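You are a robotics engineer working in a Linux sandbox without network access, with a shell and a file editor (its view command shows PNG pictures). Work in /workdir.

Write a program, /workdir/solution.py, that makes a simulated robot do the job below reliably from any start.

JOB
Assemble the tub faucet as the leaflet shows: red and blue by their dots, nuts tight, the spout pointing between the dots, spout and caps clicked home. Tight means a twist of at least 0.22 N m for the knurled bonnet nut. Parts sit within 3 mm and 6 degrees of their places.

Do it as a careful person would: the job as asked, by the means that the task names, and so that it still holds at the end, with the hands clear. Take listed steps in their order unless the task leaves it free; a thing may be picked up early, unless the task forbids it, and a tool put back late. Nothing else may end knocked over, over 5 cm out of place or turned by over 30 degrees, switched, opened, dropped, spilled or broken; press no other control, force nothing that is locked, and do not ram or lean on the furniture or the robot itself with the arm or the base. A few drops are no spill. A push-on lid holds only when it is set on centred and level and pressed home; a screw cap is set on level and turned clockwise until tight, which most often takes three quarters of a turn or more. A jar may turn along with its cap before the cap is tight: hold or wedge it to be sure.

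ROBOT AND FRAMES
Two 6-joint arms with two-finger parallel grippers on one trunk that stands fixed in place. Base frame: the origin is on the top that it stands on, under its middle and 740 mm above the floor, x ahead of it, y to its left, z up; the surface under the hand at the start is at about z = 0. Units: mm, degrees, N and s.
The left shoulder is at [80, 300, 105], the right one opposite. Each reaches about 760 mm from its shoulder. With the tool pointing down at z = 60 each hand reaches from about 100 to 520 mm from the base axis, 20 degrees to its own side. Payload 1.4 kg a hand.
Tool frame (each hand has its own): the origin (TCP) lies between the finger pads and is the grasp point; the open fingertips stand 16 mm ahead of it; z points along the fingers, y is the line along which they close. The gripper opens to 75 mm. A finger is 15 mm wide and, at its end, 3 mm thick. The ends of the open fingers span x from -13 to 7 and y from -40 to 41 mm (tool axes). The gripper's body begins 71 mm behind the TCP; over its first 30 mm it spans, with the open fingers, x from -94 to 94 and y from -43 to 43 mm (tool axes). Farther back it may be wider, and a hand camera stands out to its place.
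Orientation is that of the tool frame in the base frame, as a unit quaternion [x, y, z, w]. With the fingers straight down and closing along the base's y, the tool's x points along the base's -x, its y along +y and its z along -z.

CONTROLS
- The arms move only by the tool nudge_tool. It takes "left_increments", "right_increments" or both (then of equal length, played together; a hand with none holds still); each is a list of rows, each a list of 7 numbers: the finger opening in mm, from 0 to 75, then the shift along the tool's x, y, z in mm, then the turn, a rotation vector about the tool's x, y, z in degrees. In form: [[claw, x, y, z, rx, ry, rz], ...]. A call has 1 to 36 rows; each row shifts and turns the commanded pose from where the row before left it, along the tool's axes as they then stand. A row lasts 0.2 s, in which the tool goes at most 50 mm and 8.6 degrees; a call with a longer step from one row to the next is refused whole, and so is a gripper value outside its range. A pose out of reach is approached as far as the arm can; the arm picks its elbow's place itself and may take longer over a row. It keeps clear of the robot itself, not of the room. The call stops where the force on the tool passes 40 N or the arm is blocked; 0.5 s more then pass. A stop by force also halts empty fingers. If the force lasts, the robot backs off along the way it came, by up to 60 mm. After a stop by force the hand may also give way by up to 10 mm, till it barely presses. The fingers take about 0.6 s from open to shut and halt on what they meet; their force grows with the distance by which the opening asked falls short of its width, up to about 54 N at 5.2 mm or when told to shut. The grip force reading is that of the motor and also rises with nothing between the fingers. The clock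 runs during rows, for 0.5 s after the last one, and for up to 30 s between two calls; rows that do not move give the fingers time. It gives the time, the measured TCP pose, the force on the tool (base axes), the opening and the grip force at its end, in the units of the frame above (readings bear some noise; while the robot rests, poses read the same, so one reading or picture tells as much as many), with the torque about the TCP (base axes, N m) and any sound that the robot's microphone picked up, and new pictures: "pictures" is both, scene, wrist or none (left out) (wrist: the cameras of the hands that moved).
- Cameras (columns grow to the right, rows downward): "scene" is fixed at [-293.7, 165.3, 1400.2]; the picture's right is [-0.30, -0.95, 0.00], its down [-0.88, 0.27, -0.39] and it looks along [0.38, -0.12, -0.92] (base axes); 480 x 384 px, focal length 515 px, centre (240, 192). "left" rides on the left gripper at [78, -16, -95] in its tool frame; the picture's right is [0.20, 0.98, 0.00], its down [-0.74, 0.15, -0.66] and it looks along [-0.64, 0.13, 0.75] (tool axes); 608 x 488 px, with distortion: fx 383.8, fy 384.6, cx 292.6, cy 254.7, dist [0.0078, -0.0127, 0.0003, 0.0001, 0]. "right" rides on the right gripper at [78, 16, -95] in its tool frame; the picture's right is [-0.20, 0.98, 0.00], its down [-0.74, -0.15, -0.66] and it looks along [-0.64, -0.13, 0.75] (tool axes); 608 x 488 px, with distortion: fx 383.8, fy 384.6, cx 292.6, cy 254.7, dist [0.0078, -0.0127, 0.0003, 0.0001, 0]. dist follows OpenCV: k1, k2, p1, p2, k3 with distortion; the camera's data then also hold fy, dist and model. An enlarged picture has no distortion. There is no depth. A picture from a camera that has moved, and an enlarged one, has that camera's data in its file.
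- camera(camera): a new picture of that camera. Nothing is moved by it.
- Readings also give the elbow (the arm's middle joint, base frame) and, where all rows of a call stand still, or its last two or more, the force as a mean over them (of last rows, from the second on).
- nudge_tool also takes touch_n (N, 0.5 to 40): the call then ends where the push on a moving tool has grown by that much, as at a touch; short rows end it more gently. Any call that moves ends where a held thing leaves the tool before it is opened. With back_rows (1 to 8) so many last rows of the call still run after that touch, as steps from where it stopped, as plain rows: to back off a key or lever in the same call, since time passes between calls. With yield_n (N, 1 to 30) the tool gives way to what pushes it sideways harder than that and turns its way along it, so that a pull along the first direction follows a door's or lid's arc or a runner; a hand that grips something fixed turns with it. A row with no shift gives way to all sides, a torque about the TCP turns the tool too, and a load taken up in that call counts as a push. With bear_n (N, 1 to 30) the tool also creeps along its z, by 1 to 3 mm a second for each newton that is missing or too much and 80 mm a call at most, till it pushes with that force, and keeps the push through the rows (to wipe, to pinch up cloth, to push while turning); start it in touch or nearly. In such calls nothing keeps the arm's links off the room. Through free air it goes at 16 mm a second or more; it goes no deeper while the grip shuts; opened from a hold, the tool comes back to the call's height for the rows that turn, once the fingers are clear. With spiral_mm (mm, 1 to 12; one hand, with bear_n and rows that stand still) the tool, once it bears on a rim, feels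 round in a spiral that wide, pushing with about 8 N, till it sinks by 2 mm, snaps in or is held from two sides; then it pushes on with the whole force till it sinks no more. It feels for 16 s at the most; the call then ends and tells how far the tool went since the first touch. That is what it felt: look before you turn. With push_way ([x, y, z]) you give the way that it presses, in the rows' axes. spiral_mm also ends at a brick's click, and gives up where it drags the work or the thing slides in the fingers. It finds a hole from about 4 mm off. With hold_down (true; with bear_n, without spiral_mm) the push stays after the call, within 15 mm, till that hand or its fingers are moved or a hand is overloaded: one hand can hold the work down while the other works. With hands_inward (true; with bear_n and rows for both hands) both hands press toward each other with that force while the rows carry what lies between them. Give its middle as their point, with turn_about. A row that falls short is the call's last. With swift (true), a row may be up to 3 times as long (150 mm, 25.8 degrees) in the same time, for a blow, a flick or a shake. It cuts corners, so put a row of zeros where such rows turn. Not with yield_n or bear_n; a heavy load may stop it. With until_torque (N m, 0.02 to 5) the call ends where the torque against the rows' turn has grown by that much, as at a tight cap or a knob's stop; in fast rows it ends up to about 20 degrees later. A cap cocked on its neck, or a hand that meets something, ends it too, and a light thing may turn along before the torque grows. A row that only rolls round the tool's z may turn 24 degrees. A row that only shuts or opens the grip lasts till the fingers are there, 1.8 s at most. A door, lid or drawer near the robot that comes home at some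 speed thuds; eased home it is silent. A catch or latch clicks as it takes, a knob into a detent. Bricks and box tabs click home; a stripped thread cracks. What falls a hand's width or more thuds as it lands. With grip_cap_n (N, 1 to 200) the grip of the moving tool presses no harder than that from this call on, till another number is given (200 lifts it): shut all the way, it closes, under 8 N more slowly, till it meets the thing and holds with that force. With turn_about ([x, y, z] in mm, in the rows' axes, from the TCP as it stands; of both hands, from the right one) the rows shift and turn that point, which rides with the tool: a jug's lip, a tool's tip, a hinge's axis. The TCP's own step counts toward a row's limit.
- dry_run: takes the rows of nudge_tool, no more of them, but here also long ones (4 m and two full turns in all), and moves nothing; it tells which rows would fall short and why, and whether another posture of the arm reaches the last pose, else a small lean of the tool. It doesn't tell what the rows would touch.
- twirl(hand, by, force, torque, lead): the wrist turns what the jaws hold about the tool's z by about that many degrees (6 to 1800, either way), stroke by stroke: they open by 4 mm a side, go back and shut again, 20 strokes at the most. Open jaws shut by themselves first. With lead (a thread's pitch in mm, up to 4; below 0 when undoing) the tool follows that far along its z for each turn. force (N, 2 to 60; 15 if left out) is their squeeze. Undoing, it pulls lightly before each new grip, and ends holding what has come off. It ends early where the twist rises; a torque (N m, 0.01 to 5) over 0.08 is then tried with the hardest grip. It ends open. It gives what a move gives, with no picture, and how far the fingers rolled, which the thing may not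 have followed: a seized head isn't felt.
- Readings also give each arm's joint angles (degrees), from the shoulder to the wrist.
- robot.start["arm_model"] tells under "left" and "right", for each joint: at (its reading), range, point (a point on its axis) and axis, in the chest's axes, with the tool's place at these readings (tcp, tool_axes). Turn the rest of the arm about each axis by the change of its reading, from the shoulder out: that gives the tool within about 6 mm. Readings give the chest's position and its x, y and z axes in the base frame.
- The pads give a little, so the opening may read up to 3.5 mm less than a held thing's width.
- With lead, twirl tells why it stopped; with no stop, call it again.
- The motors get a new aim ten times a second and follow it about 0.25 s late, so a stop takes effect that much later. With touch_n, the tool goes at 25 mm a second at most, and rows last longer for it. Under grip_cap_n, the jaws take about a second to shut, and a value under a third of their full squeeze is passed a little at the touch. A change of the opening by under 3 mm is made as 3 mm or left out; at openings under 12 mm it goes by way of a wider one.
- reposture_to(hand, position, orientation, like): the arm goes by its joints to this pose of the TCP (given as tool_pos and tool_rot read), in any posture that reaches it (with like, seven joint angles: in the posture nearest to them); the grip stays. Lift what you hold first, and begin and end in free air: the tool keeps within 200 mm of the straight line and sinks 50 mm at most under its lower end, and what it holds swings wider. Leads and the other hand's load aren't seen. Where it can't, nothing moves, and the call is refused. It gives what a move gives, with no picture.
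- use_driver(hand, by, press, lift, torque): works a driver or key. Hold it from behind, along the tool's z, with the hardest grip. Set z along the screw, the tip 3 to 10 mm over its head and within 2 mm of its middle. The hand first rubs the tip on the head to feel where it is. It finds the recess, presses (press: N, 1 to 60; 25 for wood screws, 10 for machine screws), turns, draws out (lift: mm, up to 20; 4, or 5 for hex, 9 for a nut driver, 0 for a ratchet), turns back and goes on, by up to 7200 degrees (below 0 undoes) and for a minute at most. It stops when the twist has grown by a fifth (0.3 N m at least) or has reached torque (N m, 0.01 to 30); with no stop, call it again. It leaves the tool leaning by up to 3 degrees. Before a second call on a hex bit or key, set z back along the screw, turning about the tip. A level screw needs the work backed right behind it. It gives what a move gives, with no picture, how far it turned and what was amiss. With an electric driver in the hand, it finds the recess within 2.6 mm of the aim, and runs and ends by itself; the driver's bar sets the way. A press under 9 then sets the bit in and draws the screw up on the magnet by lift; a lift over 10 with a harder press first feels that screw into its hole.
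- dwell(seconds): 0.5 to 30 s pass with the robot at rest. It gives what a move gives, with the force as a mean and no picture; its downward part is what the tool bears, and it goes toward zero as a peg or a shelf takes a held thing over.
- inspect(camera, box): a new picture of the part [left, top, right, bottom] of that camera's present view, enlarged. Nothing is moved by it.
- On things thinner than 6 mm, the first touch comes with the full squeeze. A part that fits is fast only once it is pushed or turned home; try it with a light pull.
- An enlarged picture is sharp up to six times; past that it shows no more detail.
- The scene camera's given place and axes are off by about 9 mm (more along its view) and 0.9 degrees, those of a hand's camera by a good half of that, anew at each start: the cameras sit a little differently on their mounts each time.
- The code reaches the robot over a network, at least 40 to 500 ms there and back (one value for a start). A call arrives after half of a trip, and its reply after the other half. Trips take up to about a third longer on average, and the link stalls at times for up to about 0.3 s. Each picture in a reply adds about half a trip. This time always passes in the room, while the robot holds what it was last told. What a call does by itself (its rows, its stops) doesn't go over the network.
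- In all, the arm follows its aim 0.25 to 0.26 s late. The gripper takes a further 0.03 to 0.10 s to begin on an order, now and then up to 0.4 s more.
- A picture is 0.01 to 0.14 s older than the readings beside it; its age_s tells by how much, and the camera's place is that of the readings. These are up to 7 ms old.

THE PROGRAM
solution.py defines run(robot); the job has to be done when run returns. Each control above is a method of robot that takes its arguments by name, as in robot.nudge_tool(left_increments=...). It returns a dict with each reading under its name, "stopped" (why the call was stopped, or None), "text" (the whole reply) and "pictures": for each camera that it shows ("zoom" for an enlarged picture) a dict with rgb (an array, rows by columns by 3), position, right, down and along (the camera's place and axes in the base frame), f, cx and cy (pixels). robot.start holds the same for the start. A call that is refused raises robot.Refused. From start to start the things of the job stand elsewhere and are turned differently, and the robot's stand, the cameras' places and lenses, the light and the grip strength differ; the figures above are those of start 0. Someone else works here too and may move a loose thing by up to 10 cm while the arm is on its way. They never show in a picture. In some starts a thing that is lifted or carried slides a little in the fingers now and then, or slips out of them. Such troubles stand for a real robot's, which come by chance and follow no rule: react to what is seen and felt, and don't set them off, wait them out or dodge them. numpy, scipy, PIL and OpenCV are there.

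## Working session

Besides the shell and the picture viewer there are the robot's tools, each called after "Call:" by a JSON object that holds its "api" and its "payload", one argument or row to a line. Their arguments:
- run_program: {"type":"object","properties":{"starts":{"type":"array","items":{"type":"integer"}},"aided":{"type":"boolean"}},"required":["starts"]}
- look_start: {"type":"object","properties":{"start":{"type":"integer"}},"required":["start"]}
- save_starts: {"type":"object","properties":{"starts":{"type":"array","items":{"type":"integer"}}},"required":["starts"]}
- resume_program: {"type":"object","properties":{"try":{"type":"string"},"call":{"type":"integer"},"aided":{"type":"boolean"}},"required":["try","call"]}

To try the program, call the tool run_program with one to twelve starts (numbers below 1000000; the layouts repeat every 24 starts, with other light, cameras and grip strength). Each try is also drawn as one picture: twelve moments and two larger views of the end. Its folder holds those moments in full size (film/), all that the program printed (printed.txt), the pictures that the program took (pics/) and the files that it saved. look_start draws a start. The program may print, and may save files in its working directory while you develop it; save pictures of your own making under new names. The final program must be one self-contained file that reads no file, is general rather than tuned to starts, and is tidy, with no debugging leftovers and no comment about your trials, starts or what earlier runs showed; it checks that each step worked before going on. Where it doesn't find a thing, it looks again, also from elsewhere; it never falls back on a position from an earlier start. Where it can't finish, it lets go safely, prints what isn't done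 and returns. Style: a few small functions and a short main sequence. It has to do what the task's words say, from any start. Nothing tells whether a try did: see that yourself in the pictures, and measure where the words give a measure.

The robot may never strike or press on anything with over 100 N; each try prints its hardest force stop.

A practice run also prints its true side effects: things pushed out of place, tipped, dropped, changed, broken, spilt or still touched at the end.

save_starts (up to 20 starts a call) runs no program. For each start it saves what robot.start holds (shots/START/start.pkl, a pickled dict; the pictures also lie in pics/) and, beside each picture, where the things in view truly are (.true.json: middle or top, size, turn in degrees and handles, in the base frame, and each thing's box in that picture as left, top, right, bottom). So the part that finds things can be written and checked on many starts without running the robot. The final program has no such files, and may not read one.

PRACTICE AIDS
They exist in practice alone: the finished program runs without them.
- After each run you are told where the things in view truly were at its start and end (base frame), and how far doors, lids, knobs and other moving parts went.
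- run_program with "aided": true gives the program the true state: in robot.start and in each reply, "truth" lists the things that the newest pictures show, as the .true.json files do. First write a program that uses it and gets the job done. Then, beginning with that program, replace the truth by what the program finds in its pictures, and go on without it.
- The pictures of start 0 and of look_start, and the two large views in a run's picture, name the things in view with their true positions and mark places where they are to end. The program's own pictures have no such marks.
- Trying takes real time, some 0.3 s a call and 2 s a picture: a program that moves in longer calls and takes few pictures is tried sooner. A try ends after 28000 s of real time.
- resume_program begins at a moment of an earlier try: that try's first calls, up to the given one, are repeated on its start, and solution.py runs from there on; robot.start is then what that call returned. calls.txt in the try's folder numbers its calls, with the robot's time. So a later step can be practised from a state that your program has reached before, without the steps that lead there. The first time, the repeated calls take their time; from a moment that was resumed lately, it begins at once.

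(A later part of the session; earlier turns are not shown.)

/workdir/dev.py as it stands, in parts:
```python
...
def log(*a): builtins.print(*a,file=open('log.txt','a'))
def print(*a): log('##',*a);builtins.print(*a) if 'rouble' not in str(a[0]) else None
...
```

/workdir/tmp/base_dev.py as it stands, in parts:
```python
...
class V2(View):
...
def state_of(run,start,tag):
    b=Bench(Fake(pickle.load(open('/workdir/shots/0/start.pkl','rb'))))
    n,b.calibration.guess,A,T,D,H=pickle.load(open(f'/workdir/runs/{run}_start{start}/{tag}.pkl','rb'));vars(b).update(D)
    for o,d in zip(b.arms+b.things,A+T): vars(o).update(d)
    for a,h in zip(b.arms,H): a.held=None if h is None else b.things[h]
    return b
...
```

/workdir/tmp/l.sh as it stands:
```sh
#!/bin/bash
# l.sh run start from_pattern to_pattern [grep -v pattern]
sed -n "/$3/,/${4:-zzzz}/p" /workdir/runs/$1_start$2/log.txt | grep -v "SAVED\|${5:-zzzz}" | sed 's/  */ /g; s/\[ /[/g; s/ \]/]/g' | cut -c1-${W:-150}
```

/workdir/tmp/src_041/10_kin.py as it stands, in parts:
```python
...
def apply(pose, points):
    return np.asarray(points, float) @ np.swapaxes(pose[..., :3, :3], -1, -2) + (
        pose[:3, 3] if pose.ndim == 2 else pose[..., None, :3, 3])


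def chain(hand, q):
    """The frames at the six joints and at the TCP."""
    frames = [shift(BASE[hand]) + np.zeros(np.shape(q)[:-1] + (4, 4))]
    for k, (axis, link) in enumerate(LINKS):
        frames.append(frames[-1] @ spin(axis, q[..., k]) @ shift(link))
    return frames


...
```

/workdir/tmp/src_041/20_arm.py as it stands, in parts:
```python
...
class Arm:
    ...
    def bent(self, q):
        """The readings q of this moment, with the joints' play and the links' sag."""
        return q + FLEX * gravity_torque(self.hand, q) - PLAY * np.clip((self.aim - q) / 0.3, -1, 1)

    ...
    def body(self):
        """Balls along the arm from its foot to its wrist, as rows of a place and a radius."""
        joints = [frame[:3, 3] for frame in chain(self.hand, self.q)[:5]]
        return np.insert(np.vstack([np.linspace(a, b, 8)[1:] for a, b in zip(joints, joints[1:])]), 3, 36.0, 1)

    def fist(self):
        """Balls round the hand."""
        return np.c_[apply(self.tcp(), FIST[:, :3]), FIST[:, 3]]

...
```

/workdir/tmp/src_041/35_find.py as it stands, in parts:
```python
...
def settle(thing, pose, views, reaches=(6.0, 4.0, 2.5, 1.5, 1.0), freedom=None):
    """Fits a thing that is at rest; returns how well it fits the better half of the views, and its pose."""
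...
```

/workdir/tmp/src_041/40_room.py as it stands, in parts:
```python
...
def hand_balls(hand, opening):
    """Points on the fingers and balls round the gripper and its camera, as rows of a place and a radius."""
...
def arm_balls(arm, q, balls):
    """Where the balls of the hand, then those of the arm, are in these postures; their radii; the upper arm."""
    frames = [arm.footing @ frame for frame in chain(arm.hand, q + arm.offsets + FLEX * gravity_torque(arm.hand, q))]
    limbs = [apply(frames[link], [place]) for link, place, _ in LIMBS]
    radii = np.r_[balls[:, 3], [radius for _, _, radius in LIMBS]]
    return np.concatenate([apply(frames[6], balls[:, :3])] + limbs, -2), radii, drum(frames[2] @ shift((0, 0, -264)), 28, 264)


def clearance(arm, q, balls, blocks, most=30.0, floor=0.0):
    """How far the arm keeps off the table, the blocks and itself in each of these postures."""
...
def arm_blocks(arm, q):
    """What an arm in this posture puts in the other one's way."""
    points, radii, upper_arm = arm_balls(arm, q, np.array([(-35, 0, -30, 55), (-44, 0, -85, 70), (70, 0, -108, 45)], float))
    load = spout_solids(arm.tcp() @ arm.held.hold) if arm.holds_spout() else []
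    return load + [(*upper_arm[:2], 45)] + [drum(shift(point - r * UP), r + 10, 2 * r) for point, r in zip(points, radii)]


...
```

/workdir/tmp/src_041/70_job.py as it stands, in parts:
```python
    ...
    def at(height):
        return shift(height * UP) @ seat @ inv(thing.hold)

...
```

```bash
cd /workdir && cat > tmp/m19.py <<'EOF'
import re,glob,numpy as np
H={"cartridge": (8, 44, 6), "nut": (39, 13, 8), "cover": (50, 22, 8), "knob": (44, 19, 11), "cap": (17, 7.5, 4),"flange": (53, 6, 4), "button": (16, 8, 5)}
for kind in('flange','nut','cover','knob','cap','button'):
    out=[];E=[]
    for f in sorted(glob.glob('runs/0[34]*_start*/log.txt')):
        t=open(f).read()
        for m in re.finditer(r' plan (?:red |blue )?'+kind+r' \w+ lean (\S+) at.*\n.*settle.* err \[(.*?)\].*\n.*inhand.*tcp in part (\S+)',t):
            l=np.radians(float(m.group(1)));_,h,tips=H[kind]
            if abs(l)>1.2: continue
            low=2+tips*np.cos(l)+5*np.sin(abs(l));nom=max(h,low)+(16-tips)*np.cos(l)-2*np.sin(l)*1
            out.append((round(float(m.group(3))-nom,1),f[5:-8],round(np.degrees(l))));E.append(float(m.group(2).split()[2]))
    d=np.array([o[0] for o in out]);print(kind,len(d),np.percentile(d,[0,5,25,50,75,95,100]).round(1),'zerr',np.percentile(E,[0,5,50,95,100]).round(1),[(float(a),b,c) for a,b,c in sorted(out)[-4:]])
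EOF
python3 tmp/m19.py; cat src/35_find.py
```

```text
flange 77 [-2.  -1.4 -0.5 -0.1  0.6  2.5  3.9] zerr [-3.4 -2.5 -1.1 -0.1  1.2] [(2.6, '035_start2', 32), (2.6, '037_start69', 16), (3.6, '036_start67', 32), (3.9, '041_start79', 42)]
nut 101 [-3.  -1.7 -0.7  0.5  1.5  3.6  6.5] zerr [-3.6 -2.4 -0.6  0.6  3.3] [(3.8, '041_start79', 32), (3.9, '030_start40', 16), (4.3, '037_start69', 42), (6.5, '033_start50', 42)]
cover 104 [-3.7 -2.3 -0.2  1.   2.3  3.8 14.7] zerr [-2.9 -2.2 -0.8  0.7  1.4] [(5.4, '033_start51', 16), (5.9, '030_start44', 42), (7.1, '036_start68', 42), (14.7, '033_start55', -10)]
knob 113 [-8.7 -2.6 -1.1  0.   0.9  2.9  6.5] zerr [-3.  -1.4  0.1  1.1  1.9] [(3.8, '033_start54', 42), (3.9, '030_start45', 24), (4.7, '041_start82', 24), (6.5, '030_start80', 24)]
cap 102 [-6.8 -0.9  0.5  1.4  2.6  3.6  4.6] zerr [-2.5 -1.5 -0.5  0.8  1.3] [(4.0, '033_start58', 16), (4.0, '041_start82', 24), (4.3, '033_start58', 24), (4.6, '041_start101', 32)]
button 74 [-2.  -1.4 -0.4  1.   1.6  3.1  4.4] zerr [-2.7 -2.4 -0.8  0.2  1.3] [(3.4, '033_start52', 42), (3.4, '039_start71', 16), (3.7, '037_start104', 24), (4.4, '040_start4', 42)]
# ---------------------------------------------------------------- finding the things

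CELL = 3.0
TABLE = np.stack(np.meshgrid(np.arange(-30, 900, CELL), np.arange(-810, 810, CELL), indexing="ij"), -1)
HUES = ("green", "red", "blue", "warm", "grey", "dark")
CHROME = ("grey", "dark", "warm")
# For each round part: its radius, its height, the height at which it is looked for, and its hues.
KINDS = {"cartridge": (11, 81, 18, ()), "nut": (20, 22, 18, ("warm",)), "cover": (26, 41, 39, CHROME),
         "knob": (22.5, 36, 18, ("grey",)), "cap": (9, 14, 9, ()), "flange": (27, 11, 9, CHROME),
         "button": (8.5, 17, 9, ("dark",))}
TILTS = {"knob": (0, 45, 70, 90, 114, 146, 180), "flange": (0,)}  # at which a part can rest, if not at every quarter turn
BOARDS = {"plate": (360, 110, DECK), "holder": (190, 175, BOARD)}
LEAFLET = (420, 60, 310)


class Thing:
    """A thing of the job. Its pose is that of the middle of its underside, and None while it is held or lost."""

    def __init__(self, kind, colour=None):
        self.kind, self.colour, self.shape = kind, colour, SHAPES[kind]
        self.name = f"{colour} {kind}" if colour else kind
        self.pose, self.hold, self.last, self.rated, self.turned = None, None, None, 0.0, 0.0
        self.mounted = self.clicked = self.doubted = self.suspect = self.covered = self.fallen = False
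        if kind in KINDS:
            self.radius, self.height, self.level, hues_of_kind = KINDS[kind]
            self.hues, self.centre = hues_of_kind or (colour,), (12.5 if kind == "cartridge" else self.height / 2) * UP

    def lose(self, pose):
        self.pose, self.mounted, self.last = None, False, pose


def middle(pose):
    return apply(pose, (0, 0, 10))


def is_near(pose, goal, reach=40.0):
    return norm((pose - goal)[:2, 3]) < reach


def is_tipped(pose):
    return pose[2, 2] < 0.9


def around(place, reach):
    return norm(TABLE - place[:2], axis=-1) < reach


def best(entries):
    return max(entries, key=lambda entry: entry[0])


def tints(rgb):
    """Redness, blueness and brightness, as logarithms."""
    logs = np.log(np.asarray(rgb, np.float32) + 6)
    return logs - logs[..., 1:2] * np.float32([1, 0, 1])


def table_tint(views):
    """The commonest colour at the table's height."""
    spots = np.insert(TABLE[40:200:6, 100:440:6], 2, 0.0, -1)
    seen = np.vstack([tints(view.sample(pixels)[view.shows(pixels)]) for view in views for pixels in [view.project(spots)]])
    tint = np.median(seen, 0)
    for reach in (0.3, 0.15, 0.08):
        tint = np.median(seen[norm((seen - tint)[:, ::2], axis=1) < reach], 0)
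    return tint


def hues(view):
    """For each pixel, the number of its hue, counted from 1; 0 where the hand is."""
    red, bright, blue = np.moveaxis(tints(cv2.GaussianBlur(view.rgb, (0, 0), 0.7)) - view.arm.tint, -1, 0)
    tests = [~view.room, (red > 0.75) & (blue > -0.25), (blue > 0.55) & (red < 0.15), (blue < -0.22) | (red - blue > 0.22),
             (red + blue > 0.16) & (bright < -0.45), red + blue > 0.16]
    return np.select(tests, [0, 2, 3, 4, 6, 5], 1).astype(np.uint8)


def hue_shares(views, height, unseen=0.05):
    """For each cell of a level plane, the share of the views that see each hue there."""
    votes = np.zeros((len(HUES) + 1,) + TABLE.shape[:2], np.float32)
    for view in views:
        cells = np.array([[0, CELL, TABLE[0, 0, 0]], [CELL, 0, TABLE[0, 0, 1]], [0, 0, height], [0, 0, 1]])
        warp = view.lens @ (inv(view.pose) @ cells)[:3]
        seen = cv2.warpPerspective(view.hues, warp, TABLE.shape[1::-1], flags=cv2.INTER_NEAREST | cv2.WARP_INVERSE_MAP)
        depth = warp[2, 0] * np.arange(TABLE.shape[1]) + warp[2, 1] * np.arange(TABLE.shape[0])[:, None] + warp[2, 2]
        weight = (depth > 50) * (300 / np.maximum(depth, 200)) ** 2
        for hue in range(1, len(votes)):
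            votes[hue] += weight * (seen == hue)
    return dict(zip(HUES, votes[1:] / (votes.sum(0) + unseen)))


def nearest_views(views, place, count=7):
    showing = [view for view in views if view.shows(view.project(place))]
    return sorted(showing, key=lambda view: norm(view.eye - place))[:count]


def hue_match(thing, pose, views):
    """The share of the part's surface that has the right hue in the views."""
    shape, right, seen = thing.shape[::3], 0, 3
    if thing.hues == CHROME:
        heights = apply(pose, shape[:, :3])[:, 2]
        shape = shape[heights > heights.max() - 4]
    allowed = np.tile(np.isin(("hand",) + HUES, thing.hues), (len(shape), 1))
    if thing.kind == "cartridge":
        allowed[shape[:, 2] > 26] = np.isin(("hand",) + HUES, "warm")
    for view in views:
        pixels = view.project(apply(pose, shape[:, :3]))
        facing = (unit(apply(inv(pose), view.eye) - shape[:, :3]) * shape[:, 9:12]).sum(1) > 0.3
        shown = np.flatnonzero(facing & view.shows(pixels))
        column, row = pixels[shown].round().astype(int).T
        right, seen = right + allowed[shown, view.hues[row, column]].sum(), seen + len(shown)
    return right / seen


def peaks(score, count, least):
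    spots = np.argwhere((score == ndimage.maximum_filter(score, 9)) & (score > least))
    return sorted(map(tuple, spots), key=lambda spot: -score[spot])[:count]


def contrast(inner, outer, inside, outside):
    """How much of one map lies inside a stencil, times how much of another lies around it."""
    means = [cv2.filter2D(share, -1, np.float32(area / area.sum())) for share, area in ((inner, inside), (outer, outside))]
    return means[0] * means[1]


def stencil(reach):
    steps = np.arange(-int(reach / CELL), int(reach / CELL) + 1) * CELL
    return np.stack(np.meshgrid(steps, steps, indexing="ij"), -1)


def resting(thing, place, heading, tilt):
    """The pose of a part that rests with its centre over a place, its top tilted toward a heading."""
    tipped = spin(1, tilt) @ shift(-thing.centre)
    return shift(place - underside(thing, tipped) * UP) @ spin(2, heading) @ tipped


def underside(thing, pose):
    return apply(pose, thing.shape[:, :3])[:, 2].min()


def settle(thing, pose, views, reaches=(6.0, 4.0, 2.5, 1.5, 1.0), freedom=None):
    """Fits a thing that is at rest; returns how well it fits the better half of the views, and its pose."""
    turns, ratings = thing.kind not in KINDS or is_tipped(pose), []
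    pose, _ = fit(thing.shape, pose, views, freedom or (6, 6, 0.8, 0, 0, 4 * turns), reaches, shift(middle(pose)))
    for view in views:
        seen, agreement = fit(thing.shape, pose, [view], (1.5, 1.5, 0, 0, 0, 0), (2.5, 1.5, 1.0), view.pose)
        ratings.append(rating(agreement) * (hue_match(thing, seen, [view]) if thing.kind in KINDS else 1))
    return np.mean(sorted(ratings + [0.0])[(len(ratings) + 1) // 2:]), pose


def sightings(thing, shares, views, allowed):
    """The places where a round part may be, each as (how well it fits, pose)."""
    share = sum(shares[hue] for hue in thing.hues)
    far = norm(stencil(thing.radius + 14), axis=-1)
    score = contrast(share, shares["green"] + 0.3 * (1 - share), far < thing.radius - 2, far > thing.radius + 3)
    found = []
    for spot in peaks(score * allowed, 7, 0.2):
        place = np.r_[TABLE[spot], 0]
        poses, near = [shift(place)], nearest_views(views, place + thing.level * UP)
        if thing.kind == "cartridge":
            poses.append(max(resting(thing, place, np.arange(0, 360, 8), 90), key=lambda pose: hue_match(thing, pose, near[:4])))
        elif thing.pose is None and thing.last is not None:
            poses += [resting(thing, place, 0, 180), *resting(thing, place, np.arange(0, 180, 30), 90)]
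        found += [settle(thing, pose, near) for pose in poses]
    return found


def find_board(thing, views, allowed):
    """The pose of the plate or of the spout's holder: a warm rectangle with the table around it."""
    size, found = BOARDS[thing.kind], []
    cells, shares = stencil(norm(size[:2]) / 2 + 20), hue_shares(views, size[2])
    warm = shares["warm"] * allowed
    for heading in range(0, 180, 5):
        beyond = (abs(cells @ spin(2, heading)[:2, :2]) - np.array(size[:2]) / 2).max(-1)
        score = contrast(warm, 1 - 0.7 * warm - 0.3 * shares["grey"], beyond < 0, abs(beyond - 10) < 8)
        found.append((score.max(), heading, TABLE[np.unravel_index(score.argmax(), score.shape)]))
    _, heading, place = best(found)
    near = nearest_views(views, np.r_[place, 30], 10)
    poses = shift((*place, 0)) @ spin(2, heading + np.arange(0, 360, 180 if thing.kind == "plate" else 90))
    for asides in ([np.zeros(3)], [np.zeros(3), *20 * HEADINGS[::5, :3, 0], *40 * HEADINGS[::3, :3, 0]]):
        fitted = best([settle(thing, shift(aside) @ pose, near, (12, 9, 6, 4, 2.5, 1.5, 1.0)) for aside in asides for pose in poses])
        if fitted[0] > 0.28:
            break
    return fitted


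def jiggled(poses, count, reach, dice):
    """Variations of poses of the spout: shifted by about this many millimetres and turned by as many degrees."""
    steps = shift(reach * dice.normal(size=(count, 3)))
    steps[:, :3, :3] = Rotation.from_rotvec(reach * dice.normal(size=(count, 3)), degrees=True).as_matrix()
    return poses[..., None, :, :] @ shift(SPOUT_CENTRE) @ steps @ shift(-SPOUT_CENTRE)


def chrome_poses(views, allowed, count=30):
    """Poses in which the spout would fill a part of the room that looks like chrome from all sides."""
    levels, dice = np.arange(0, 186, 2 * CELL), np.random.default_rng(0)
    chrome = np.stack([(shares["grey"] + shares["dark"]) ** 2 * allowed for z in levels for shares in [hue_shares(views, z, 1.0)]], -1)
    chrome = ndimage.gaussian_filter(chrome, (1.5, 1.5, 0.8))
    chrome = np.pad(chrome - ndimage.grey_opening(chrome, (23, 23, 1)), 1)
    chrome[..., :3] = -0.3
    cell, corner = CELL * np.array([1, 1, 2]), np.r_[TABLE[0, 0], 0]
    spine = np.vstack([np.outer((8, 22), UP), on_arch(np.linspace(0, ARCH_END - 4, 13))[:, :3, 3]])

    def filled(poses):
        tops = apply(poses, spine) + (6 + 10 * abs(poses[..., 2:3, :1])) * UP
        cells = np.clip(((tops - corner) / cell + 1.5).astype(int), 0, np.array(chrome.shape) - 1)
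        return chrome[tuple(np.moveaxis(cells, -1, 0))].mean(-1) - (tops[..., 2].min(-1) > 105)

    poses = shift(corner + cell * (dice.choice(np.argwhere(chrome >= 0.5 * chrome.max()), 60000) - 1))
    poses[:, :3, :3] = Rotation.from_quat(dice.normal(size=(len(poses), 4))).as_matrix()
    poses = poses @ shift(-spine[7])
    for kept, reach in ((600, 10), (600, 7), (600, 5), (400, 3), (400, 2)):
        poses = jiggled(poses[np.argsort(-filled(poses))[:kept]], 80, reach, dice)
        poses = poses[np.arange(kept), filled(poses).argmax(1)]
    chosen = []
    for pose in poses[np.argsort(-filled(poses))]:
        if all(norm(apply(pose - other, spine), axis=1).mean() > 14 for other in chosen):
            chosen.append(pose)
    return chosen[:count]


def settle_fallen(spout, guesses, views):
    """Fits a spout that may lie in any way; its arch also fits when slid along itself or end for end, so that is tried too."""
    def fitted(poses, reaches=(11, 8, 6, 4, 2.5, 1.5, 1)):
        found = [settle(spout, pose, views, reaches, [8] * 6) for pose in poses]
        found = [(rated * min(in_sight(spout.shape, pose, views) / len(views) / 110, 1), pose) for rated, pose in found]
        return sorted(found, key=lambda entry: -entry[0])

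    slides = (spin(0, 62 + np.arange(-30, 31, 10))[:, None] @ spin(1, [0, 180]) @ spin(0, -62)).reshape(-1, 4, 4)
    first = fitted(np.vstack([pose @ shift(ARCH_MIDDLE) @ slides @ inv(shift(ARCH_MIDDLE)) for _, pose in fitted(guesses)[:2]]))[0]
    return best([first] + fitted(jiggled(first[1], 24, 4, np.random.default_rng(0)), (5, 3.5, 2.5, 1.5, 1)))


def dot_redness(plate, views):
    """How much redder than blue the plate's two dots are."""
    redness = []
    for dot in apply(plate, [(x, DOTS, DECK) for x in (-VALVE, VALVE)]):
        seen = np.array([tints(view.sample(view.project([[dot]])))[0, 0] - view.arm.tint for view in nearest_views(views, dot)])
        redness.append(np.median(seen[:, 0] - seen[:, 2]) if len(seen) else 0.0)
    return redness


def table_top(views):
    """The cells that lie on the table."""
    patches = ndimage.label(hue_shares(views, 0)["green"] > 0.6)[0]
    cells = np.argwhere(np.bincount(patches[patches > 0])[patches] > 3000)
    return cv2.fillConvexPoly(np.zeros(TABLE.shape[:2], np.uint8), cv2.convexHull(cells[:, ::-1].astype(np.int32)), 1) > 0


def leaflet_pose(spots):
    """The foot of the leaflet's face and how wide it may be, from the plane that most raised spots lie in."""
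    high = spots[spots[:, 2] > DECK + 15]
    a, b, c = high[np.random.default_rng(0).integers(len(high), size=(3, 300))]
    normals = unit(np.cross(b - a, c - a) + 1e-9)
    sheet = high[max(abs(((high - a[:, None]) * normals[:, None]).sum(-1)) < 4, key=np.sum)]
    normal = np.linalg.svd(sheet - sheet.mean(0), full_matrices=False)[2][2]
    normal *= np.sign(normal[2])
    face = shift(sheet.mean(0)) @ spin(2, np.degrees(np.arctan2(normal[0], -normal[1]))) @ spin(0, -np.degrees(np.arcsin(normal[2])))
    first, last = np.sort(apply(inv(face), sheet)[:, 0])[[2, -3]]
    return face @ shift(((first + last) / 2, 0, -face[2, 3] / face[2, 2])), max(2 * LEAFLET[0] - (last - first), LEAFLET[0])
```

```bash
cd /workdir && grep -B3 -A6 "blocked" runs/041_start85/log.txt | sed 's/  */ /g; s/\[ /[/g; s/ \]/]/g' | cut -c1-330; grep -c "get round" runs/0[34]*_start*/log.txt | grep -v ":0"
```

```text
STEP put_on_blue_cover
 plan blue cover left lean 32.0 at [524.3 -48.1 -0.1] relay None
 [462] settle 0.44 moved [2. -1.5 0.8] 0.0 err [2.3 -0.6 0.2] yaw 0.0 -174.0
 [470] blocked [529.1 -50.1 37.3] miss [4.9 -2. 6.8] F [-0.1, 0.5, -0.1] 0.01 w 74.1
 q [-35.9 60.4 37.1 52.2 1.2 0.9] aim-q [-0.1 -0.3 -0.3 0.1 0. -0.1] want-q [0. -0.6 2.4 -0.6 0. -1.] creeps [[1.5, -0.9, 1.5], [1.7, 0.5, 1.4], [-1.6, 0.2, 0.5], [-2.2, 0.2, -0.2], [-0.8, 0.9, -2.3], [4.1, -3.1, 7.4]]
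## trouble: the fingers do not get round the blue cover
 plan blue cover left lean 32.0 at [526.3 -49.6 0.7] relay None
 [480] settle 0.43 moved [-0.6 0.4 0.5] 0.0 err [1.8 -0.2 0.6] yaw 0.0 -174.0
 [491] inhand 0.51 [502.5 -31.8 68.2] tilt 0.9 tcp in part 30.4 w 48.3 err [3.5 -1.8 1.2] true tilt 1
 [494] inhand 0.57 [385. 179.9 165.5] tilt 0.9 tcp in part 30.6 w 48.3 err [4. 0.9 -0.5] true tilt 2
--
STEP put_on_red_cap
 plan red cap left lean 16.0 at [153.2 -10.8 -0.8] relay None
 [594] settle 0.65 moved [1.4 -0.5 0.9] 0.0 err [2.6 0.7 0.1] yaw 0.0 -84.0
 [602] blocked [156.4 -16.2 20.] miss [2.3 -6.2 0.4] F [0.5, 0.2, -0.2] 0.01 w 41.1
 q [-70.9 11.4 116. 37.8 1.1 0.4] aim-q [0.1 -0.1 -0.3 0.1 0.1 -0.1] want-q [0.3 0.2 -0.3 2. 0.9 0.6] creeps [[0.0, 1.6, -0.0], [0.5, 1.3, -0.7], [0.2, 1.7, -0.7], [-0.1, 2.0, -0.6], [-0.2, 2.1, -0.6], [2.4, -6.4, 0.5]]
## trouble: the fingers do not get round the red cap
 plan red cap left lean 16.0 at [154.6 -11.3 0.1] relay None
 [611] settle 0.65 moved [0.2 0.1 0.1] 0.0 err [2.8 0.8 0.2] yaw 0.0 -84.0
 [618] inhand 0.76 [151.3 0.6 58.4] tilt 0.5 tcp in part 18.8 w 16.8 err [2.3 0.6 0.4] true tilt 0
 [621] inhand 0.82 [211.8 345.2 153.6] tilt 0.5 tcp in part 18.7 w 16.8 err [2.8 1.2 -1.4] true tilt 1
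--
STEP put_on_flange
 plan flange left lean 16.0 at [428.5 7.6 -0.2] relay None
 [674] settle 0.54 moved [1.9 -0.8 0.] 0.0 err [3.4 0.7 -0.6] yaw 0.0 -12.0
 [682] blocked [434.5 3.9 18.4] miss [5.3 -3.7 -0.8] F [0.8, 0.6, 0.0] 0.0 w 74.4
 q [-37.2 45. 65.9 54.7 1.1 -0.3] aim-q [-0.1 -0.2 -0.2 0.3 -0.1 0.] want-q [0. -0. -0.2 1.8 -0.2 -0.9] creeps [[-3.5, 1.3, -0.6], [-2.3, 1.3, -0.6], [-2.4, 0.5, -0.5], [6.0, -4.1, -0.4], [5.2, -4.2, -0.6], [4.2, -3.7, -0.6]]
## trouble: the fingers do not get round the flange
 plan flange left lean 16.0 at [430.4 6.7 -0.1] relay None
 [691] settle 0.53 moved [0.1 -0.3 0.2] 0.0 err [3.5 0.4 -0.4] yaw 0.0 -12.0
 [696] inhand 0.68 [418.6 15.8 55.7] tilt 0.4 tcp in part 18.1 w 52.2 err [3.6 0.8 0.7] true tilt 0
 [700] inhand 0.64 [317.4 260.1 109.] tilt 0.6 tcp in part 17.8 w 52.2 err [2.4 1.1 -1.] true tilt 0
runs/030_start45/log.txt:1
runs/031_start11/log.txt:1
runs/033_start50/log.txt:2
runs/036_start68/log.txt:1
runs/037_start104/log.txt:1
runs/037_start70/log.txt:1
runs/037_start71/log.txt:1
runs/037_start74/log.txt:7
runs/038_start74/log.txt:1
runs/041_start85/log.txt:3
```

```bash
cd /workdir && W=190 tmp/l.sh 041 101 "STEP put_on_red_cartridge" "STEP put_on_red_nut" | head -70
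```

```text
STEP put_on_red_cartridge
 plan red cartridge right lean -48.0 at [524.5 241. 11.5] relay None
 [74] settle 0.58 moved [1.4 0.8 -1.] -0.0 err [-1.4 1.7 -0.5] yaw -117.0 153.0
 [85] inhand 0.46 [479.6 171. 65.1] tilt 88.7 tcp in part 76.4 w 7.0 err [-0.4 -0. 0.1] true tilt 89
 rest [350. -340. 0.] tilt 0.0 tool 47.099999999999994
 [88] inhand 0.44 [332.9 -379.7 98.6] tilt 0.1 tcp in part 76.9 w 7.0 err [0.9 4.3 -0.4] true tilt 1
 left cartridge [349.9 -340.7 40.5] 60.0 truth ([350.0, -346.0, 41.0], [0.0, 81.0], 0, -21.0)
 plan red cartridge right lean 60.0 at [349.9 -340.7 0.] relay None
 [98] settle 0.47 moved [-1.1 -4.1 -1.4] 0.0 err [-1.2 1.2 -1.9] yaw 60.0 -21.0
 [106] inhand 0.69 [333.1 -296.2 96.6] tilt 0.4 tcp in part 53.2 w 7.0 err [0.1 -1.2 -2.4] true tilt 1
 [110] inhand 0.73 [283.5 303.1 116.5] tilt 0.6 tcp in part 53.1 w 7.0 err [2.5 5.1 1.5] true tilt 4
 [113] inhand 0.74 [286.6 301.4 122.] tilt 0.4 tcp in part 53.1 w 7.0 err [4.6 5.4 3.] true tilt 5
 sight [329.4 311.7 50.2] moved [1.3 0.7] aside [-41.5 -9.8] rated [0.22, 0.21, 0.18, 0.19, 0.22]
 [121] bear 7 [328.6 313.7 58.3] miss [-0.9 2. -2.7] F [2.6, 6.7, 4.6] -0.02 w 7.0
 [121] enter True depth 6.8 [328.6 313.7 58.3] miss [-0.9 2. 8.1] F [2.6, 6.7, 4.6] -0.02 w 7.0
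 [122] bear 6 [327.3 313.9 57.4] miss [-2.2 2.3 0.6] F [3.2, 7.2, 3.5] 0.01 w 7.0
 [123] bear 10 [326.7 312.1 53.] miss [-2.7 0.4 -2.9] F [1.6, 4.5, 5.5] -0.01 w 7.0
 [124] bear 10 [326.3 313. 49.3] miss [-3.2 1.4 -2.2] F [2.3, 4.0, 7.5] 0.07 w 7.0
 [125] bear 15 [325.9 311.9 45.5] miss [-3.5 0.2 -2.3] F [-0.5, 1.1, 15.6] 0.03 w 7.0
 left cartridge [328.2 310.9 90.7] -94.0 truth ([327.0, 307.0, 94.0], [52.0, 136.0], 6, 112.0)
 on_peg 1 [0.58, 7.49]
## trouble: the red cartridge is not seen on its seat
 [142] looked at [328.2 310.9 90.7] ['l229', 'l230', 'l231']
 on_peg 3 [0.21, 4.71]
 plan red cartridge left lean 8.0 at [328.2 310.9 54.9] relay None
 [145] settle 0.17 moved [-0.9 -1.4 -0.1] -0.0 err [0.2 2.5 1.3] yaw -94.0 112.0
 [151] bear 6 [327.1 310.4 50.8] miss [-1.1 -0.6 -2.5] F [-2.1, -0.8, 5.4] 0.06 w 6.5
 [152] bear 10 [326.8 310.1 51.1] miss [-1.4 -0.9 1.7] F [2.2, -0.6, 12.3] 0.01 w 6.5
 [153] bear 15 [326.9 309.9 49.7] miss [-1.3 -1. 0.1] F [-2.1, -1.3, 17.2] 0.03 w 6.5
 left cartridge [328.2 310.9 90.7] -94.0 truth ([327.0, 310.0, 91.0], [50.0, 132.0], 3, 112.0)
STEP put_on_blue_cartridge
 plan blue cartridge left lean 32.0 at [485.4 684.2 0.3] relay None
 [160] settle 0.51 moved [4.9 1.8 -0.3] 0.0 err [-0.7 1.1 -0.4] yaw 0.0 -69.0
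 [168] inhand 0.66 [463.5 665. 105.8] tilt 0.8 tcp in part 53.1 w 6.8 err [-2.5 1. 3.8] true tilt 1
 ! 170 nudge_tool ['heard: thud', 'stopped in row 19 (left hand): the held thing left the tool; the commanded pose is now the measured one']
## trouble: a move was stopped (stopped in row 19 (left hand): the held thing left the tool; the commanded pose is now the measured one)
 [182] looked at [551.8 572.6 0.] ['l288', 'l294', 'l371']
 [190] looked at [551.8 572.6 0.] ['l469', 'l468', 'l468']
 [197] looked at [271.6 289.9 5.2] ['l291', 'l290', 'l290']
 [205] looked at [381.3 282.1 5.2] ['r289', 'r371', 'r470']
 [213] looked at [258.9 110.3 5.2] ['l290', 'l291', 'l289']
 [221] looked at [368.6 102.6 5.2] ['r369', 'r292', 'r292']
 [226] looked at [130 -500 0] ['r291', 'r290']
 [231] looked at [380 -500 0] ['r290', 'r291']
 [236] looked at [630 -500 0] ['r289', 'r293']
 [241] looked at [130 -250 0] ['l287', 'l297']
 [247] looked at [380 -250 0] ['r289', 'r290']
 [251] looked at [630 -250 0] ['r289', 'r290']
 [255] looked at [130 0 0] ['r292', 'r290']
 [259] looked at [380 0 0] ['r289', 'r291']
 [264] looked at [630 0 0] ['r286', 'r290']
 [269] looked at [130 250 0] ['r377', 'r287']
 [274] looked at [380 250 0] ['l287', 'l290']
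 [278] looked at [630 250 0] ['l468', 'l370']
 [283] looked at [130 500 0] ['l288', 'l290']
 [288] looked at [630 500 0] ['l470', 'l371']
 found car .41/5 
 plan blue cartridge left lean -50.0 at [461.5 647. 10.7] relay None
 [291] settle 0.51 moved [-0.4 -1. -0.2] 0.0 err [-2.5 2.5 -0.5] yaw 167.9 -102.0
 [302] inhand 0.56 [384. 662.3 70.7] tilt 89.2 tcp in part 48.3 w 7.0 err [-3. 2.3 1.7] true tilt 90
 ! 305 nudge_tool ['stopped in row 12 (left hand): the held thing left the tool; the commanded pose is now the measured one']
## trouble: a move was stopped (stopped in row 12 (left hand): the held thing left the tool; the commanded pose is now the measured one)
 [320] looked at [384. 84. 0.] ['l294', 'l291', 'l370']
 found car .49/1 
 plan blue cartridge right lean -50.0 at [423.2 67.8 10.4] relay None
 [324] settle 0.28 moved [-2. 2.2 -0.7] -0.0 err [-1.5 1.8 -1.3] yaw -83.9 -174.0
 [331] inhand 0.67 [425.7 -8.7 68.1] tilt 90.3 tcp in part 48.5 w 6.8 err [-0.3 1.3 -0.9] true tilt 90
 [335] inhand 0.84 [309.2 50.8 120.5] tilt 0.1 tcp in part 49.0 w 6.8 err [-4.8 2.8 0.5] true tilt 1
 sight [311.2 81.8 50.2] moved [-0.8 0.3] aside [-2.8 -30.7] rated [0.2, 0.13, 0.22, 0.16, 0.15]
 [340] bear 7 [309.5 82.3 55.6] miss [-1.7 0.5 -7.4] F [1.4, 3.9, 4.0] -0.04 w 6.8
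```

```bash
cd /workdir && W=190 tmp/l.sh 041 101 "\[340\] bear" "STEP tighten_red" | head -40; head -5 runs/041_start101/log.txt | cut -c1-230; W=190 tmp/l.sh 041 128 "STEP put_spout" "STEP put_on_button" "inspect" | head -70
```

```text
 [340] bear 7 [309.5 82.3 55.6] miss [-1.7 0.5 -7.4] F [1.4, 3.9, 4.0] -0.04 w 6.8
 [340] enter True depth 9.8 [309.5 82.3 55.6] miss [-1.7 0.5 5.5] F [1.4, 3.9, 4.0] -0.04 w 6.8
 [341] bear 6 [309.7 83.2 50.7] miss [-1.5 1.4 -3.5] F [0.6, 1.7, 3.4] 0.02 w 6.8
 [342] bear 10 [309.6 82.7 48.1] miss [-1.6 0.9 -1.] F [0.4, 2.9, 9.6] -0.03 w 6.8
 [343] bear 15 [308.4 83. 46.8] miss [-2.8 1.2 0.2] F [0.1, 1.6, 14.6] -0.01 w 6.8
 left cartridge [312. 81.5 90.7] -94.0 truth ([313.0, 80.0, 91.0], [50.0, 131.0], 0, 56.0)
 on_peg 1 [0.5, 7.17]
## trouble: the blue cartridge is not seen on its seat
 [359] looked at [320.1 196.2 46.2] ['l371', 'l290', 'l378']
 [365] looked at [312. 81.5 90.7] ['l230', 'l232', 'l228']
 on_peg 3 [0.28, 0.41]
STEP put_on_red_nut
 plan red nut left lean 0.0 at [200.2 -22.4 0.7] relay None
 [368] settle 0.49 moved [2.2 -1.9 -1.1] 0.0 err [1.4 0.7 -0.3] yaw 0.0 -88.0
 [375] inhand 0.57 [204.3 -26.9 60.1] tilt 0.2 tcp in part 19.9 w 38.0 err [2.3 1.1 0.1] true tilt 0
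 [379] inhand 0.58 [342.8 325.5 155.1] tilt 0.9 tcp in part 20.0 w 38.0 err [-2.2 -0.5 1.1] true tilt 0
 sight [322.7 310. 62.2] moved [-5.5 -0.9] aside [14.4 14.5] rated [0.17, 0.1, 0.34, 0.06, 0.14]
 [386] enter True depth 4.7 [323. 310.1 109.4] miss [0.3 0.1 47.2] F [0.4, 0.2, 0.5] -0.04 w 38.0
 [388] bear 6 [324.4 310.6 66.2] miss [1.7 0.6 0.4] F [-1.2, -0.5, 7.1] 0.01 w 38.0
 [389] bear 6 [324. 310.7 66.2] miss [1.3 0.7 1.5] F [0.7, -1.0, 7.5] 0.05 w 38.0
 [390] bear 10 [323.8 310.4 65.6] miss [1.1 0.4 0.9] F [-1.2, 1.2, 12.7] 0.01 w 37.8
 [391] bear 15 [323.6 310.7 64.5] miss [0.9 0.7 0.4] F [-0.7, 0.6, 19.3] -0.02 w 38.0
 left nut [328.2 310.9 73.2] -94.0 truth ([329.0, 310.0, 73.0], [62.0, 84.0], 0, -11.0)
 on_peg 1 [0.47, 1.09]
STEP tighten_red_nut
STEP find_things
 found car .11/3 car .12/24 nut .44/3 nut .46/2 cov .27/3 cov .23/2 kno .24/3 kno .23/2 cap .42/3 cap .39/3 fla .35/4 spo .23/2 but .24/4 hol .19/6 pla .35/2 
  [24] looked at [364.3 522.5  95.5] ['l291', 'l287', 'l290']
  [52] looked at [ 141.3 -228.2    9.3] ['l291', 'l293']
  [58] looked at [515.1 234.7  10.7] ['l292', 'l289']
STEP put_spout_on_spout
 [715] settle 0.28 moved [-1.7 1.2 -0.8] -0.2 err [0.2 0.8 -2.2] yaw -140.7 -140.0
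 left spout [625.3 449.7 77.8] -101.5 truth ([620.0, 450.0, 77.0], [11.0, 143.0], 5, -101.0)
 [733] looked at [646.4 480.7 59.1] ['l288', 'l288', 'l372']
 [739] looked at [646.4 480.7 59.1] ['l468', 'l367', 'l371']
 on_post 0.35 [621.2 449.2 75.8] -99.8 4.7 ([620.0, 450.0, 77.0], [11.0, 143.0], 5, -101.0)
 found spo .35/1 
 plan spout left lean 42.0 at [682.3 437.9 20.6] relay (array([284.6, 334.]), -144.0)
 [742] settle 0.37 moved [3.6 -0.4 -0.5] -0.1 err [4.9 -1.1 -1.7] yaw -99.9 -101.0
 lifted [623.5 449.5 107.6] -99.4 1.8 w 39.6 ([619.0, 450.0, 109.0], [46.0, 172.0], 2, -101.0) ([641.0, 483.0, 44.0], [0.0, 87.0], 0, -141.0)
 rest [284.6 334. 56.9] tilt 0.0 tool 41.400000000000006
 [764] looked at [254.4 340.4 130.2] ['r291', 'r290', 'r232', 'r226']
 [770] looked at [173.3 364.9 185.6] ['r289', 'r292', 'r288']
 [772] inhand 0.32 [225.9 348.2 159.7] tilt 4.3 tcp in part 105.4 w 39.6 err [2.9 1.2 -0.3] true tilt 1 yaw -107.6 -108.0
 sight [284.4 333.4 58.] moved [-0.2 -0.5] aside [-6.8 -6.6] rated [0.22, 0.11, 0.11, 0.2, 0.18]
 [780] bear 6 [278.2 332.3 70.1] miss [-6.2 -1.1 -12.3] F [3.7, 1.2, -2.3] -0.01 w 39.4
 [790] looked at [250.4 341.1 101.] ['r289', 'r289', 'r227', 'r290']
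 ! 791 nudge_tool ['the left forearm leant on something, up to 5 N']
 [796] looked at [170.8 365.5 158.5] ['r293', 'r371', 'r291']
 [797] inhand 0.27 [227. 347.6 132.1] tilt 2.6 tcp in part 105.3 w 39.4 err [2. -0.4 0.1] true tilt 3 yaw -107.7 -105.0
 [797] enter False depth 15.4 [279.9 328.1 71.1] miss [-4.5 -5.4 13.1] F [3.7, 1.2, -2.3] -0.01 w 39.4
 [809] looked at [248.5 335.6 124.] ['r288', 'r290', 'r233', 'r229']
 [815] looked at [170.4 364.3 181.7] ['r373', 'r290', 'r294']
 [817] inhand 0.34 [225. 348.4 156.1] tilt 0.8 tcp in part 105.2 w 39.4 err [3. 3.4 -0.9] true tilt 2 yaw -107.1 -106.0
 [835] looked at [255.9 344.5 107.2] ['r288', 'r286', 'r230', 'r230']
 ! 840 nudge_tool ['the left forearm leant on something, up to 5 N']
 [841] looked at [176.6 373.1 163.3] ['r371', 'r290', 'r293']
 ! 842 nudge_tool ['the left forearm leant on something, up to 6 N']
 [843] inhand 0.30 [231.1 355.3 136.5] tilt 2.1 tcp in part 105.9 w 39.4 err [3.1 4.3 -0.5] true tilt 1 yaw -109.5 -108.0
 [843] enter True depth 11.3 [283.5 334.8 75.3] miss [1.6 0.9 17.3] F [2.3, -1.2, -1.7] 0.03 w 39.4
 left spout [226.7 349.9 118.] -106.1 truth ([225.0, 350.0, 117.0], [52.0, 181.0], 3, -104.0)
 [857] looked at [235.8 347.2 123.] ['r290', 'r292', 'r289']
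 [864] looked at [235.8 347.2 123.] ['r289', 'r365', 'r288']
 on_post 0.28 [226.3 351.4 114.6] -106.4 4.5 ([225.0, 350.0, 117.0], [52.0, 181.0], 3, -104.0)
 found spo .28/2 
 plan spout left lean 0.0 at [286. 334.9 59.2] relay None
 [868] settle 0.52 moved [2.9 0.5 0.2] 0.7 err [4. 1.2 -2.2] yaw -105.8 -104.0
 lifted [234.3 352.6 157.8] -106.3 0.5 w 32.8 ([232.0, 350.0, 159.0], [96.0, 222.0], 2, -105.0) ([641.0, 483.0, 44.0], [0.0, 87.0], 0, -141.0)
 [891] looked at [303.7 313. 130.3] ['r288', 'r287', 'r290', 'r229']
 [899] looked at [355.9 245.3 184.5] ['r230', 'r226', 'r231']
 [901] inhand 0.34 [324. 293.8 160.9] tilt 2.5 tcp in part 56.2 w 32.8 err [1. 2.8 -0.1] true tilt 2 yaw 38.5 39.0
 sight [284. 335.6 55.6] moved [-0.5 1.7] aside [4.2 2.2] rated [0.26, 0.13, 0.2, 0.22, 0.2]
 [919] looked at [305.5 311.9 108.6] ['r292', 'r287', 'r288', 'r291']
 [927] looked at [363. 248.5 162.8] ['r230', 'r230', 'r232']
 [928] inhand 0.34 [324.6 291.2 137.9] tilt 2.9 tcp in part 56.6 w 32.8 err [0.6 2.2 0.9] true tilt 3 yaw 40.0 41.0
 [928] enter True depth 5.7 [285. 333.8 78.6] miss [1. -1.8 23.] F [0.0, 0.0, -2.9] 0.0 w 32.8
 [937] bear 6 [284.2 334.8 56.2] miss [0.2 -0.8 -3.3] F [0.4, -1.3, 1.3] -0.05 w 32.8
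 [938] bear 6 [284.4 334.4 55.9] miss [0.3 -1.3 1.2] F [2.0, -0.7, 5.4] -0.03 w 32.8
 [939] bear 10 [284.4 335.2 55.1] miss [0.4 -0.5 0.7] F [1.8, 0.1, 10.4] -0.01 w 32.8
 ! 940 nudge_tool ['heard: snap']
 [940] bear 15 [284.4 336.2 54.5] miss [0.4 0.5 0.8] F [-1.0, 2.1, 17.2] -0.02 w 32.9
 left spout [319.9 288.6 116.9] 37.9 truth ([319.0, 289.0, 118.0], [57.0, 178.0], 0, 39.0)
 [950] looked at [327.4 279. 156.9] ['l231', 'l290', 'l230']
STEP put_on_button
```

```bash
cd /workdir && ls runs/041_start128/ runs/041_start128/views | grep -v "^0[0-6]" | head -80 | tr '\n' ' '; sed -n '788,793p;838,844p' runs/041_start128/calls.txt | cut -c1-200; cat src/10_kin.py | sed -n 1,100p | grep -n "LINKS\|BASE\|TOOL" | head; grep -h "leant" runs/0[34]*_start*/log.txt | wc -l; grep -c "leant" runs/0[34]*_start*/log.txt | grep -v ":0"
```

```text
runs/041_start128/: calls.txt film film.png find_things.pkl log.txt printed.txt put_on_blue_cap.pkl put_on_blue_cartridge.pkl put_on_blue_cover.pkl put_on_blue_knob.pkl put_on_blue_nut.pkl put_on_button.pkl put_on_flange.pkl put_on_red_cap.pkl put_on_red_cartridge.pkl put_on_red_cover.pkl put_on_red_knob.pkl put_on_red_nut.pkl put_spout_on_spout.pkl retire.pkl solution.py tighten_blue_nut.pkl tighten_red_nut.pkl views  runs/041_start128/views: 0710_left_flange.pkl 0715_rest_spout.pkl 0725_left_spout.pkl 0733_look0.pkl 0733_look1.pkl 0733_look2.pkl 0739_look0.pkl 0739_look1.pkl 0739_look2.pkl 0742_rest_spout.pkl 0764_look0.pkl 0764_look1.pkl 0764_look2.pkl 0764_look3.pkl 0770_look0.pkl 0770_look1.pkl 0770_look2.pkl 0772_hold1_spout.pkl 0772_hold2_spout.pkl 0772_hold3_spout.pkl 0772_hold4_spout.pkl 0772_hold5_spout.pkl 0772_hold6_spout.pkl 0772_hold_spout.pkl 0790_look0.pkl 0790_look1.pkl 0790_look2.pkl 0790_look3.pkl 0796_look0.pkl 0796_look1.pkl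 0796_look2.pkl 0797_hold1_spout.pkl 0797_hold2_spout.pkl 0797_hold3_spout.pkl 0797_hold4_spout.pkl 0797_hold5_spout.pkl 0797_hold6_spout.pkl 0797_hold_spout.pkl 0809_look0.pkl 0809_look1.pkl 0809_look2.pkl 0809_look3.pkl 0815_look0.pkl 0815_look1.pkl 0815_look2.pkl 0817_hold1_spout.pkl 0817_hold2_spout.pkl 0817_hold3_spout.pkl 0817_hold4_spout.pkl 0817_hold5_spout.pkl 0817_hold6_spout.pkl 0817_hold_spout.pkl 0835_look0.pkl 788 1578.8 s camera
789 1582.2 s nudge_tool
790 1582.2 s camera
791 1585.8 s nudge_tool
792 1585.9 s camera
793 1588.4 s nudge_tool
838 1715.2 s nudge_tool
839 1715.3 s camera
840 1717.8 s nudge_tool
841 1717.9 s camera
842 1725.8 s nudge_tool
843 1727.0 s nudge_tool
844 1731.9 s nudge_tool
5:BASE = {"left": np.array([60.0, 300.0, 0.0]), "right": np.array([60.0, -300.0, 0.0])}
7:LINKS = ((2, (20, 0, 105)), (1, (0, 0, 264)), (1, (-60, 0, 245)), (1, (0, 0, 74)), (0, (0, 0, 0)), (2, (44, 0, 166.3)))
56:    frames = [shift(BASE[hand]) + np.zeros(np.shape(q)[:-1] + (4, 4))]
57:    for k, (axis, link) in enumerate(LINKS):
69:    axes = np.array([frame[:3, axis] for frame, (axis, _) in zip(frames, LINKS)])
75:    wrist = (pose @ shift(-np.array(LINKS[5][1])))[..., :3, 3] - BASE[hand]
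3
runs/041_start128/log.txt:3
```

```bash
cd /workdir && sed -n 50,90p src/10_kin.py && cat > tmp/m20.py <<'EOF'
exec(open('/workdir/tmp/base_dev.py').read())
from scipy.optimize import least_squares
b=state_of('041','128','put_on_flange');L,R=b.arms;D='/workdir/runs/041_start128/views/'
def leftq(v):
    B=v.body[1+28:]
    def f(q):
        L.q=L.aim=q;return (np.vstack([L.body(),L.fist()])-B)[:,:3].ravel()
    r=min((least_squares(f,np.array([0,20,80,60,0,j])) for j in(-90,0,90)),key=lambda r:r.cost);f(r.x);return r.x
for a,c in(('0790_look3','0796_look0'),('0796_look0','0796_look1'),('0841_look1','0841_look2'),('0841_look0','0841_look1'),('0770_look0','0770_look1'),('0770_look1','0770_look2'),('0815_look1','0815_look2')):
    va,vc=V2(D+a+'.pkl'),V2(D+c+'.pkl');q=leftq(vc);print(a,c,'L',q.round(),'R',va.bent.round(),vc.bent.round())
    F=[L.footing@f for f in chain('left',q+L.offsets)]
    path=np.linspace(va.bent,vc.bent,30);balls=hand_balls('right',vc.width)
    P,rad,_=arm_balls(R,path,balls);cl=clearance(R,path,balls,arm_blocks(L,q),80.)
    X=apply(inv(F[3]),P);d=np.hypot(np.hypot(X[...,0],X[...,1]),np.maximum(abs(X[...,2]+122)-122,0))-rad
    i,j=np.unravel_index(d.argmin(),d.shape);print('   model',cl[[0,-1]].round(),cl.min().round(),cl.argmin(),'| axis dist end',d[-1].min().round(),X[-1,d[-1].argmin()].round(),'ball',d[-1].argmin()-len(balls),'| min',d.min().round(),i,j-len(balls))
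EOF
python3 tmp/m20.py
```

```text
    return np.asarray(points, float) @ np.swapaxes(pose[..., :3, :3], -1, -2) + (
        pose[:3, 3] if pose.ndim == 2 else pose[..., None, :3, 3])


def chain(hand, q):
    """The frames at the six joints and at the TCP."""
    frames = [shift(BASE[hand]) + np.zeros(np.shape(q)[:-1] + (4, 4))]
    for k, (axis, link) in enumerate(LINKS):
        frames.append(frames[-1] @ spin(axis, q[..., k]) @ shift(link))
    return frames


def forward(hand, q):
    return chain(hand, q)[-1]


def jacobian(hand, q, point):
    """How a point on the hand shifts (mm) and the hand turns (radians) for each radian of each joint."""
    frames = chain(hand, q)
    axes = np.array([frame[:3, axis] for frame, (axis, _) in zip(frames, LINKS)])
    return np.vstack([np.cross(axes, point - np.array(frames)[:6, :3, 3]).T, axes.T])


def backward(hand, pose):
    """The joint angles that give a TCP pose; NaN well beyond the arm's length."""
    wrist = (pose @ shift(-np.array(LINKS[5][1])))[..., :3, 3] - BASE[hand]
    swing = np.degrees(np.arctan2(wrist[..., 1], wrist[..., 0]))
    turned = spin(2, -swing) @ pose
    slope = np.arctan2(turned[..., 0, 2], turned[..., 2, 2]) % (2 * np.pi)
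    out = np.hypot(wrist[..., 0], wrist[..., 1]) - 20 - 74 * np.sin(slope)
    high = wrist[..., 2] - 105 - 74 * np.cos(slope)
    upper, fore = 264.0, np.hypot(60, 245)
    cosine = (out ** 2 + high ** 2 - upper ** 2 - fore ** 2) / (2 * upper * fore)
    bend = np.arccos(np.where(abs(cosine) < 1.08, np.clip(cosine, -1, 0.998), np.nan))
    shoulder = np.arctan2(out, high) - np.arctan2(fore * np.sin(bend), upper + fore * np.cos(bend))
    elbow = bend + np.arctan2(60, 245)
    rest = [shoulder, elbow, slope - shoulder - elbow, -np.arcsin(np.clip(turned[..., 1, 2], -1, 1)),
            np.arctan2(turned[..., 1, 0], turned[..., 1, 1])]
    return np.stack([swing] + [np.degrees(a) for a in rest], -1)


0790_look3 0796_look0 L [ 47. -43. 123.  79.  35.  56.] R [ 60.  23.  83.  23. -32.  82.] [ 71.  20.  75.  29. -24.  89.]
   model [42. 22.] 20.0 23 | axis dist end 81.0 [  30. -103. -172.] ball -1 | min 81.0 29 -1
0796_look0 0796_look1 L [ 47. -43. 123.  79.  35.  56.] R [ 71.  20.  75.  29. -24.  89.] [ 59.  28.  49.  63. -48.  63.]
   model [22. 80.] 22.0 0 | axis dist end 161.0 [  73. -143.  -96.] ball -94 | min 81.0 0 -1
0841_look1 0841_look2 L [ 47. -39. 120.  81.  36.  59.] R [ 60.  28.  75.  22. -49.  69.] [ 70.  23.  69.  34. -25.  88.]
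   model [41. 25.] 25.0 29 | axis dist end 85.0 [  38. -105. -181.] ball -1 | min 85.0 29 -1
0841_look0 0841_look1 L [ 47. -39. 120.  81.  36.  59.] R [ 58.  10.  91.  17. -48. 104.] [ 60.  28.  75.  22. -49.  69.]
   model [80. 41.] 41.0 29 | axis dist end 185.0 [  91. -190. -184.] ball -1 | min 173.0 4 -94
0770_look0 0770_look1 L [ 49. -37. 114.  86.  38.  60.] R [ 61.  21.  83.  13. -45. 107.] [ 70.  22.  65.  38. -25.  90.]
   model [32. 25.] 20.0 17 | axis dist end 80.0 [  17. -105. -185.] ball -1 | min 80.0 29 -1
0770_look1 0770_look2 L [ 49. -37. 114.  86.  38.  60.] R [ 70.  22.  65.  38. -25.  90.] [ 53.  40.  70.   7. -73.  96.]
   model [25. 50.] 9.0 11 | axis dist end 233.0 [ 166. -163.  -63.] ball -94 | min 80.0 0 -1
0815_look1 0815_look2 L [ 47. -40. 116.  84.  35.  57.] R [ 60.  25.  75.  25. -49.  69.] [ 71.  21.  67.  37. -24.  88.]
   model [43. 25.] 25.0 29 | axis dist end 80.0 [  19. -104. -178.] ball -1 | min 80.0 29 -1
```

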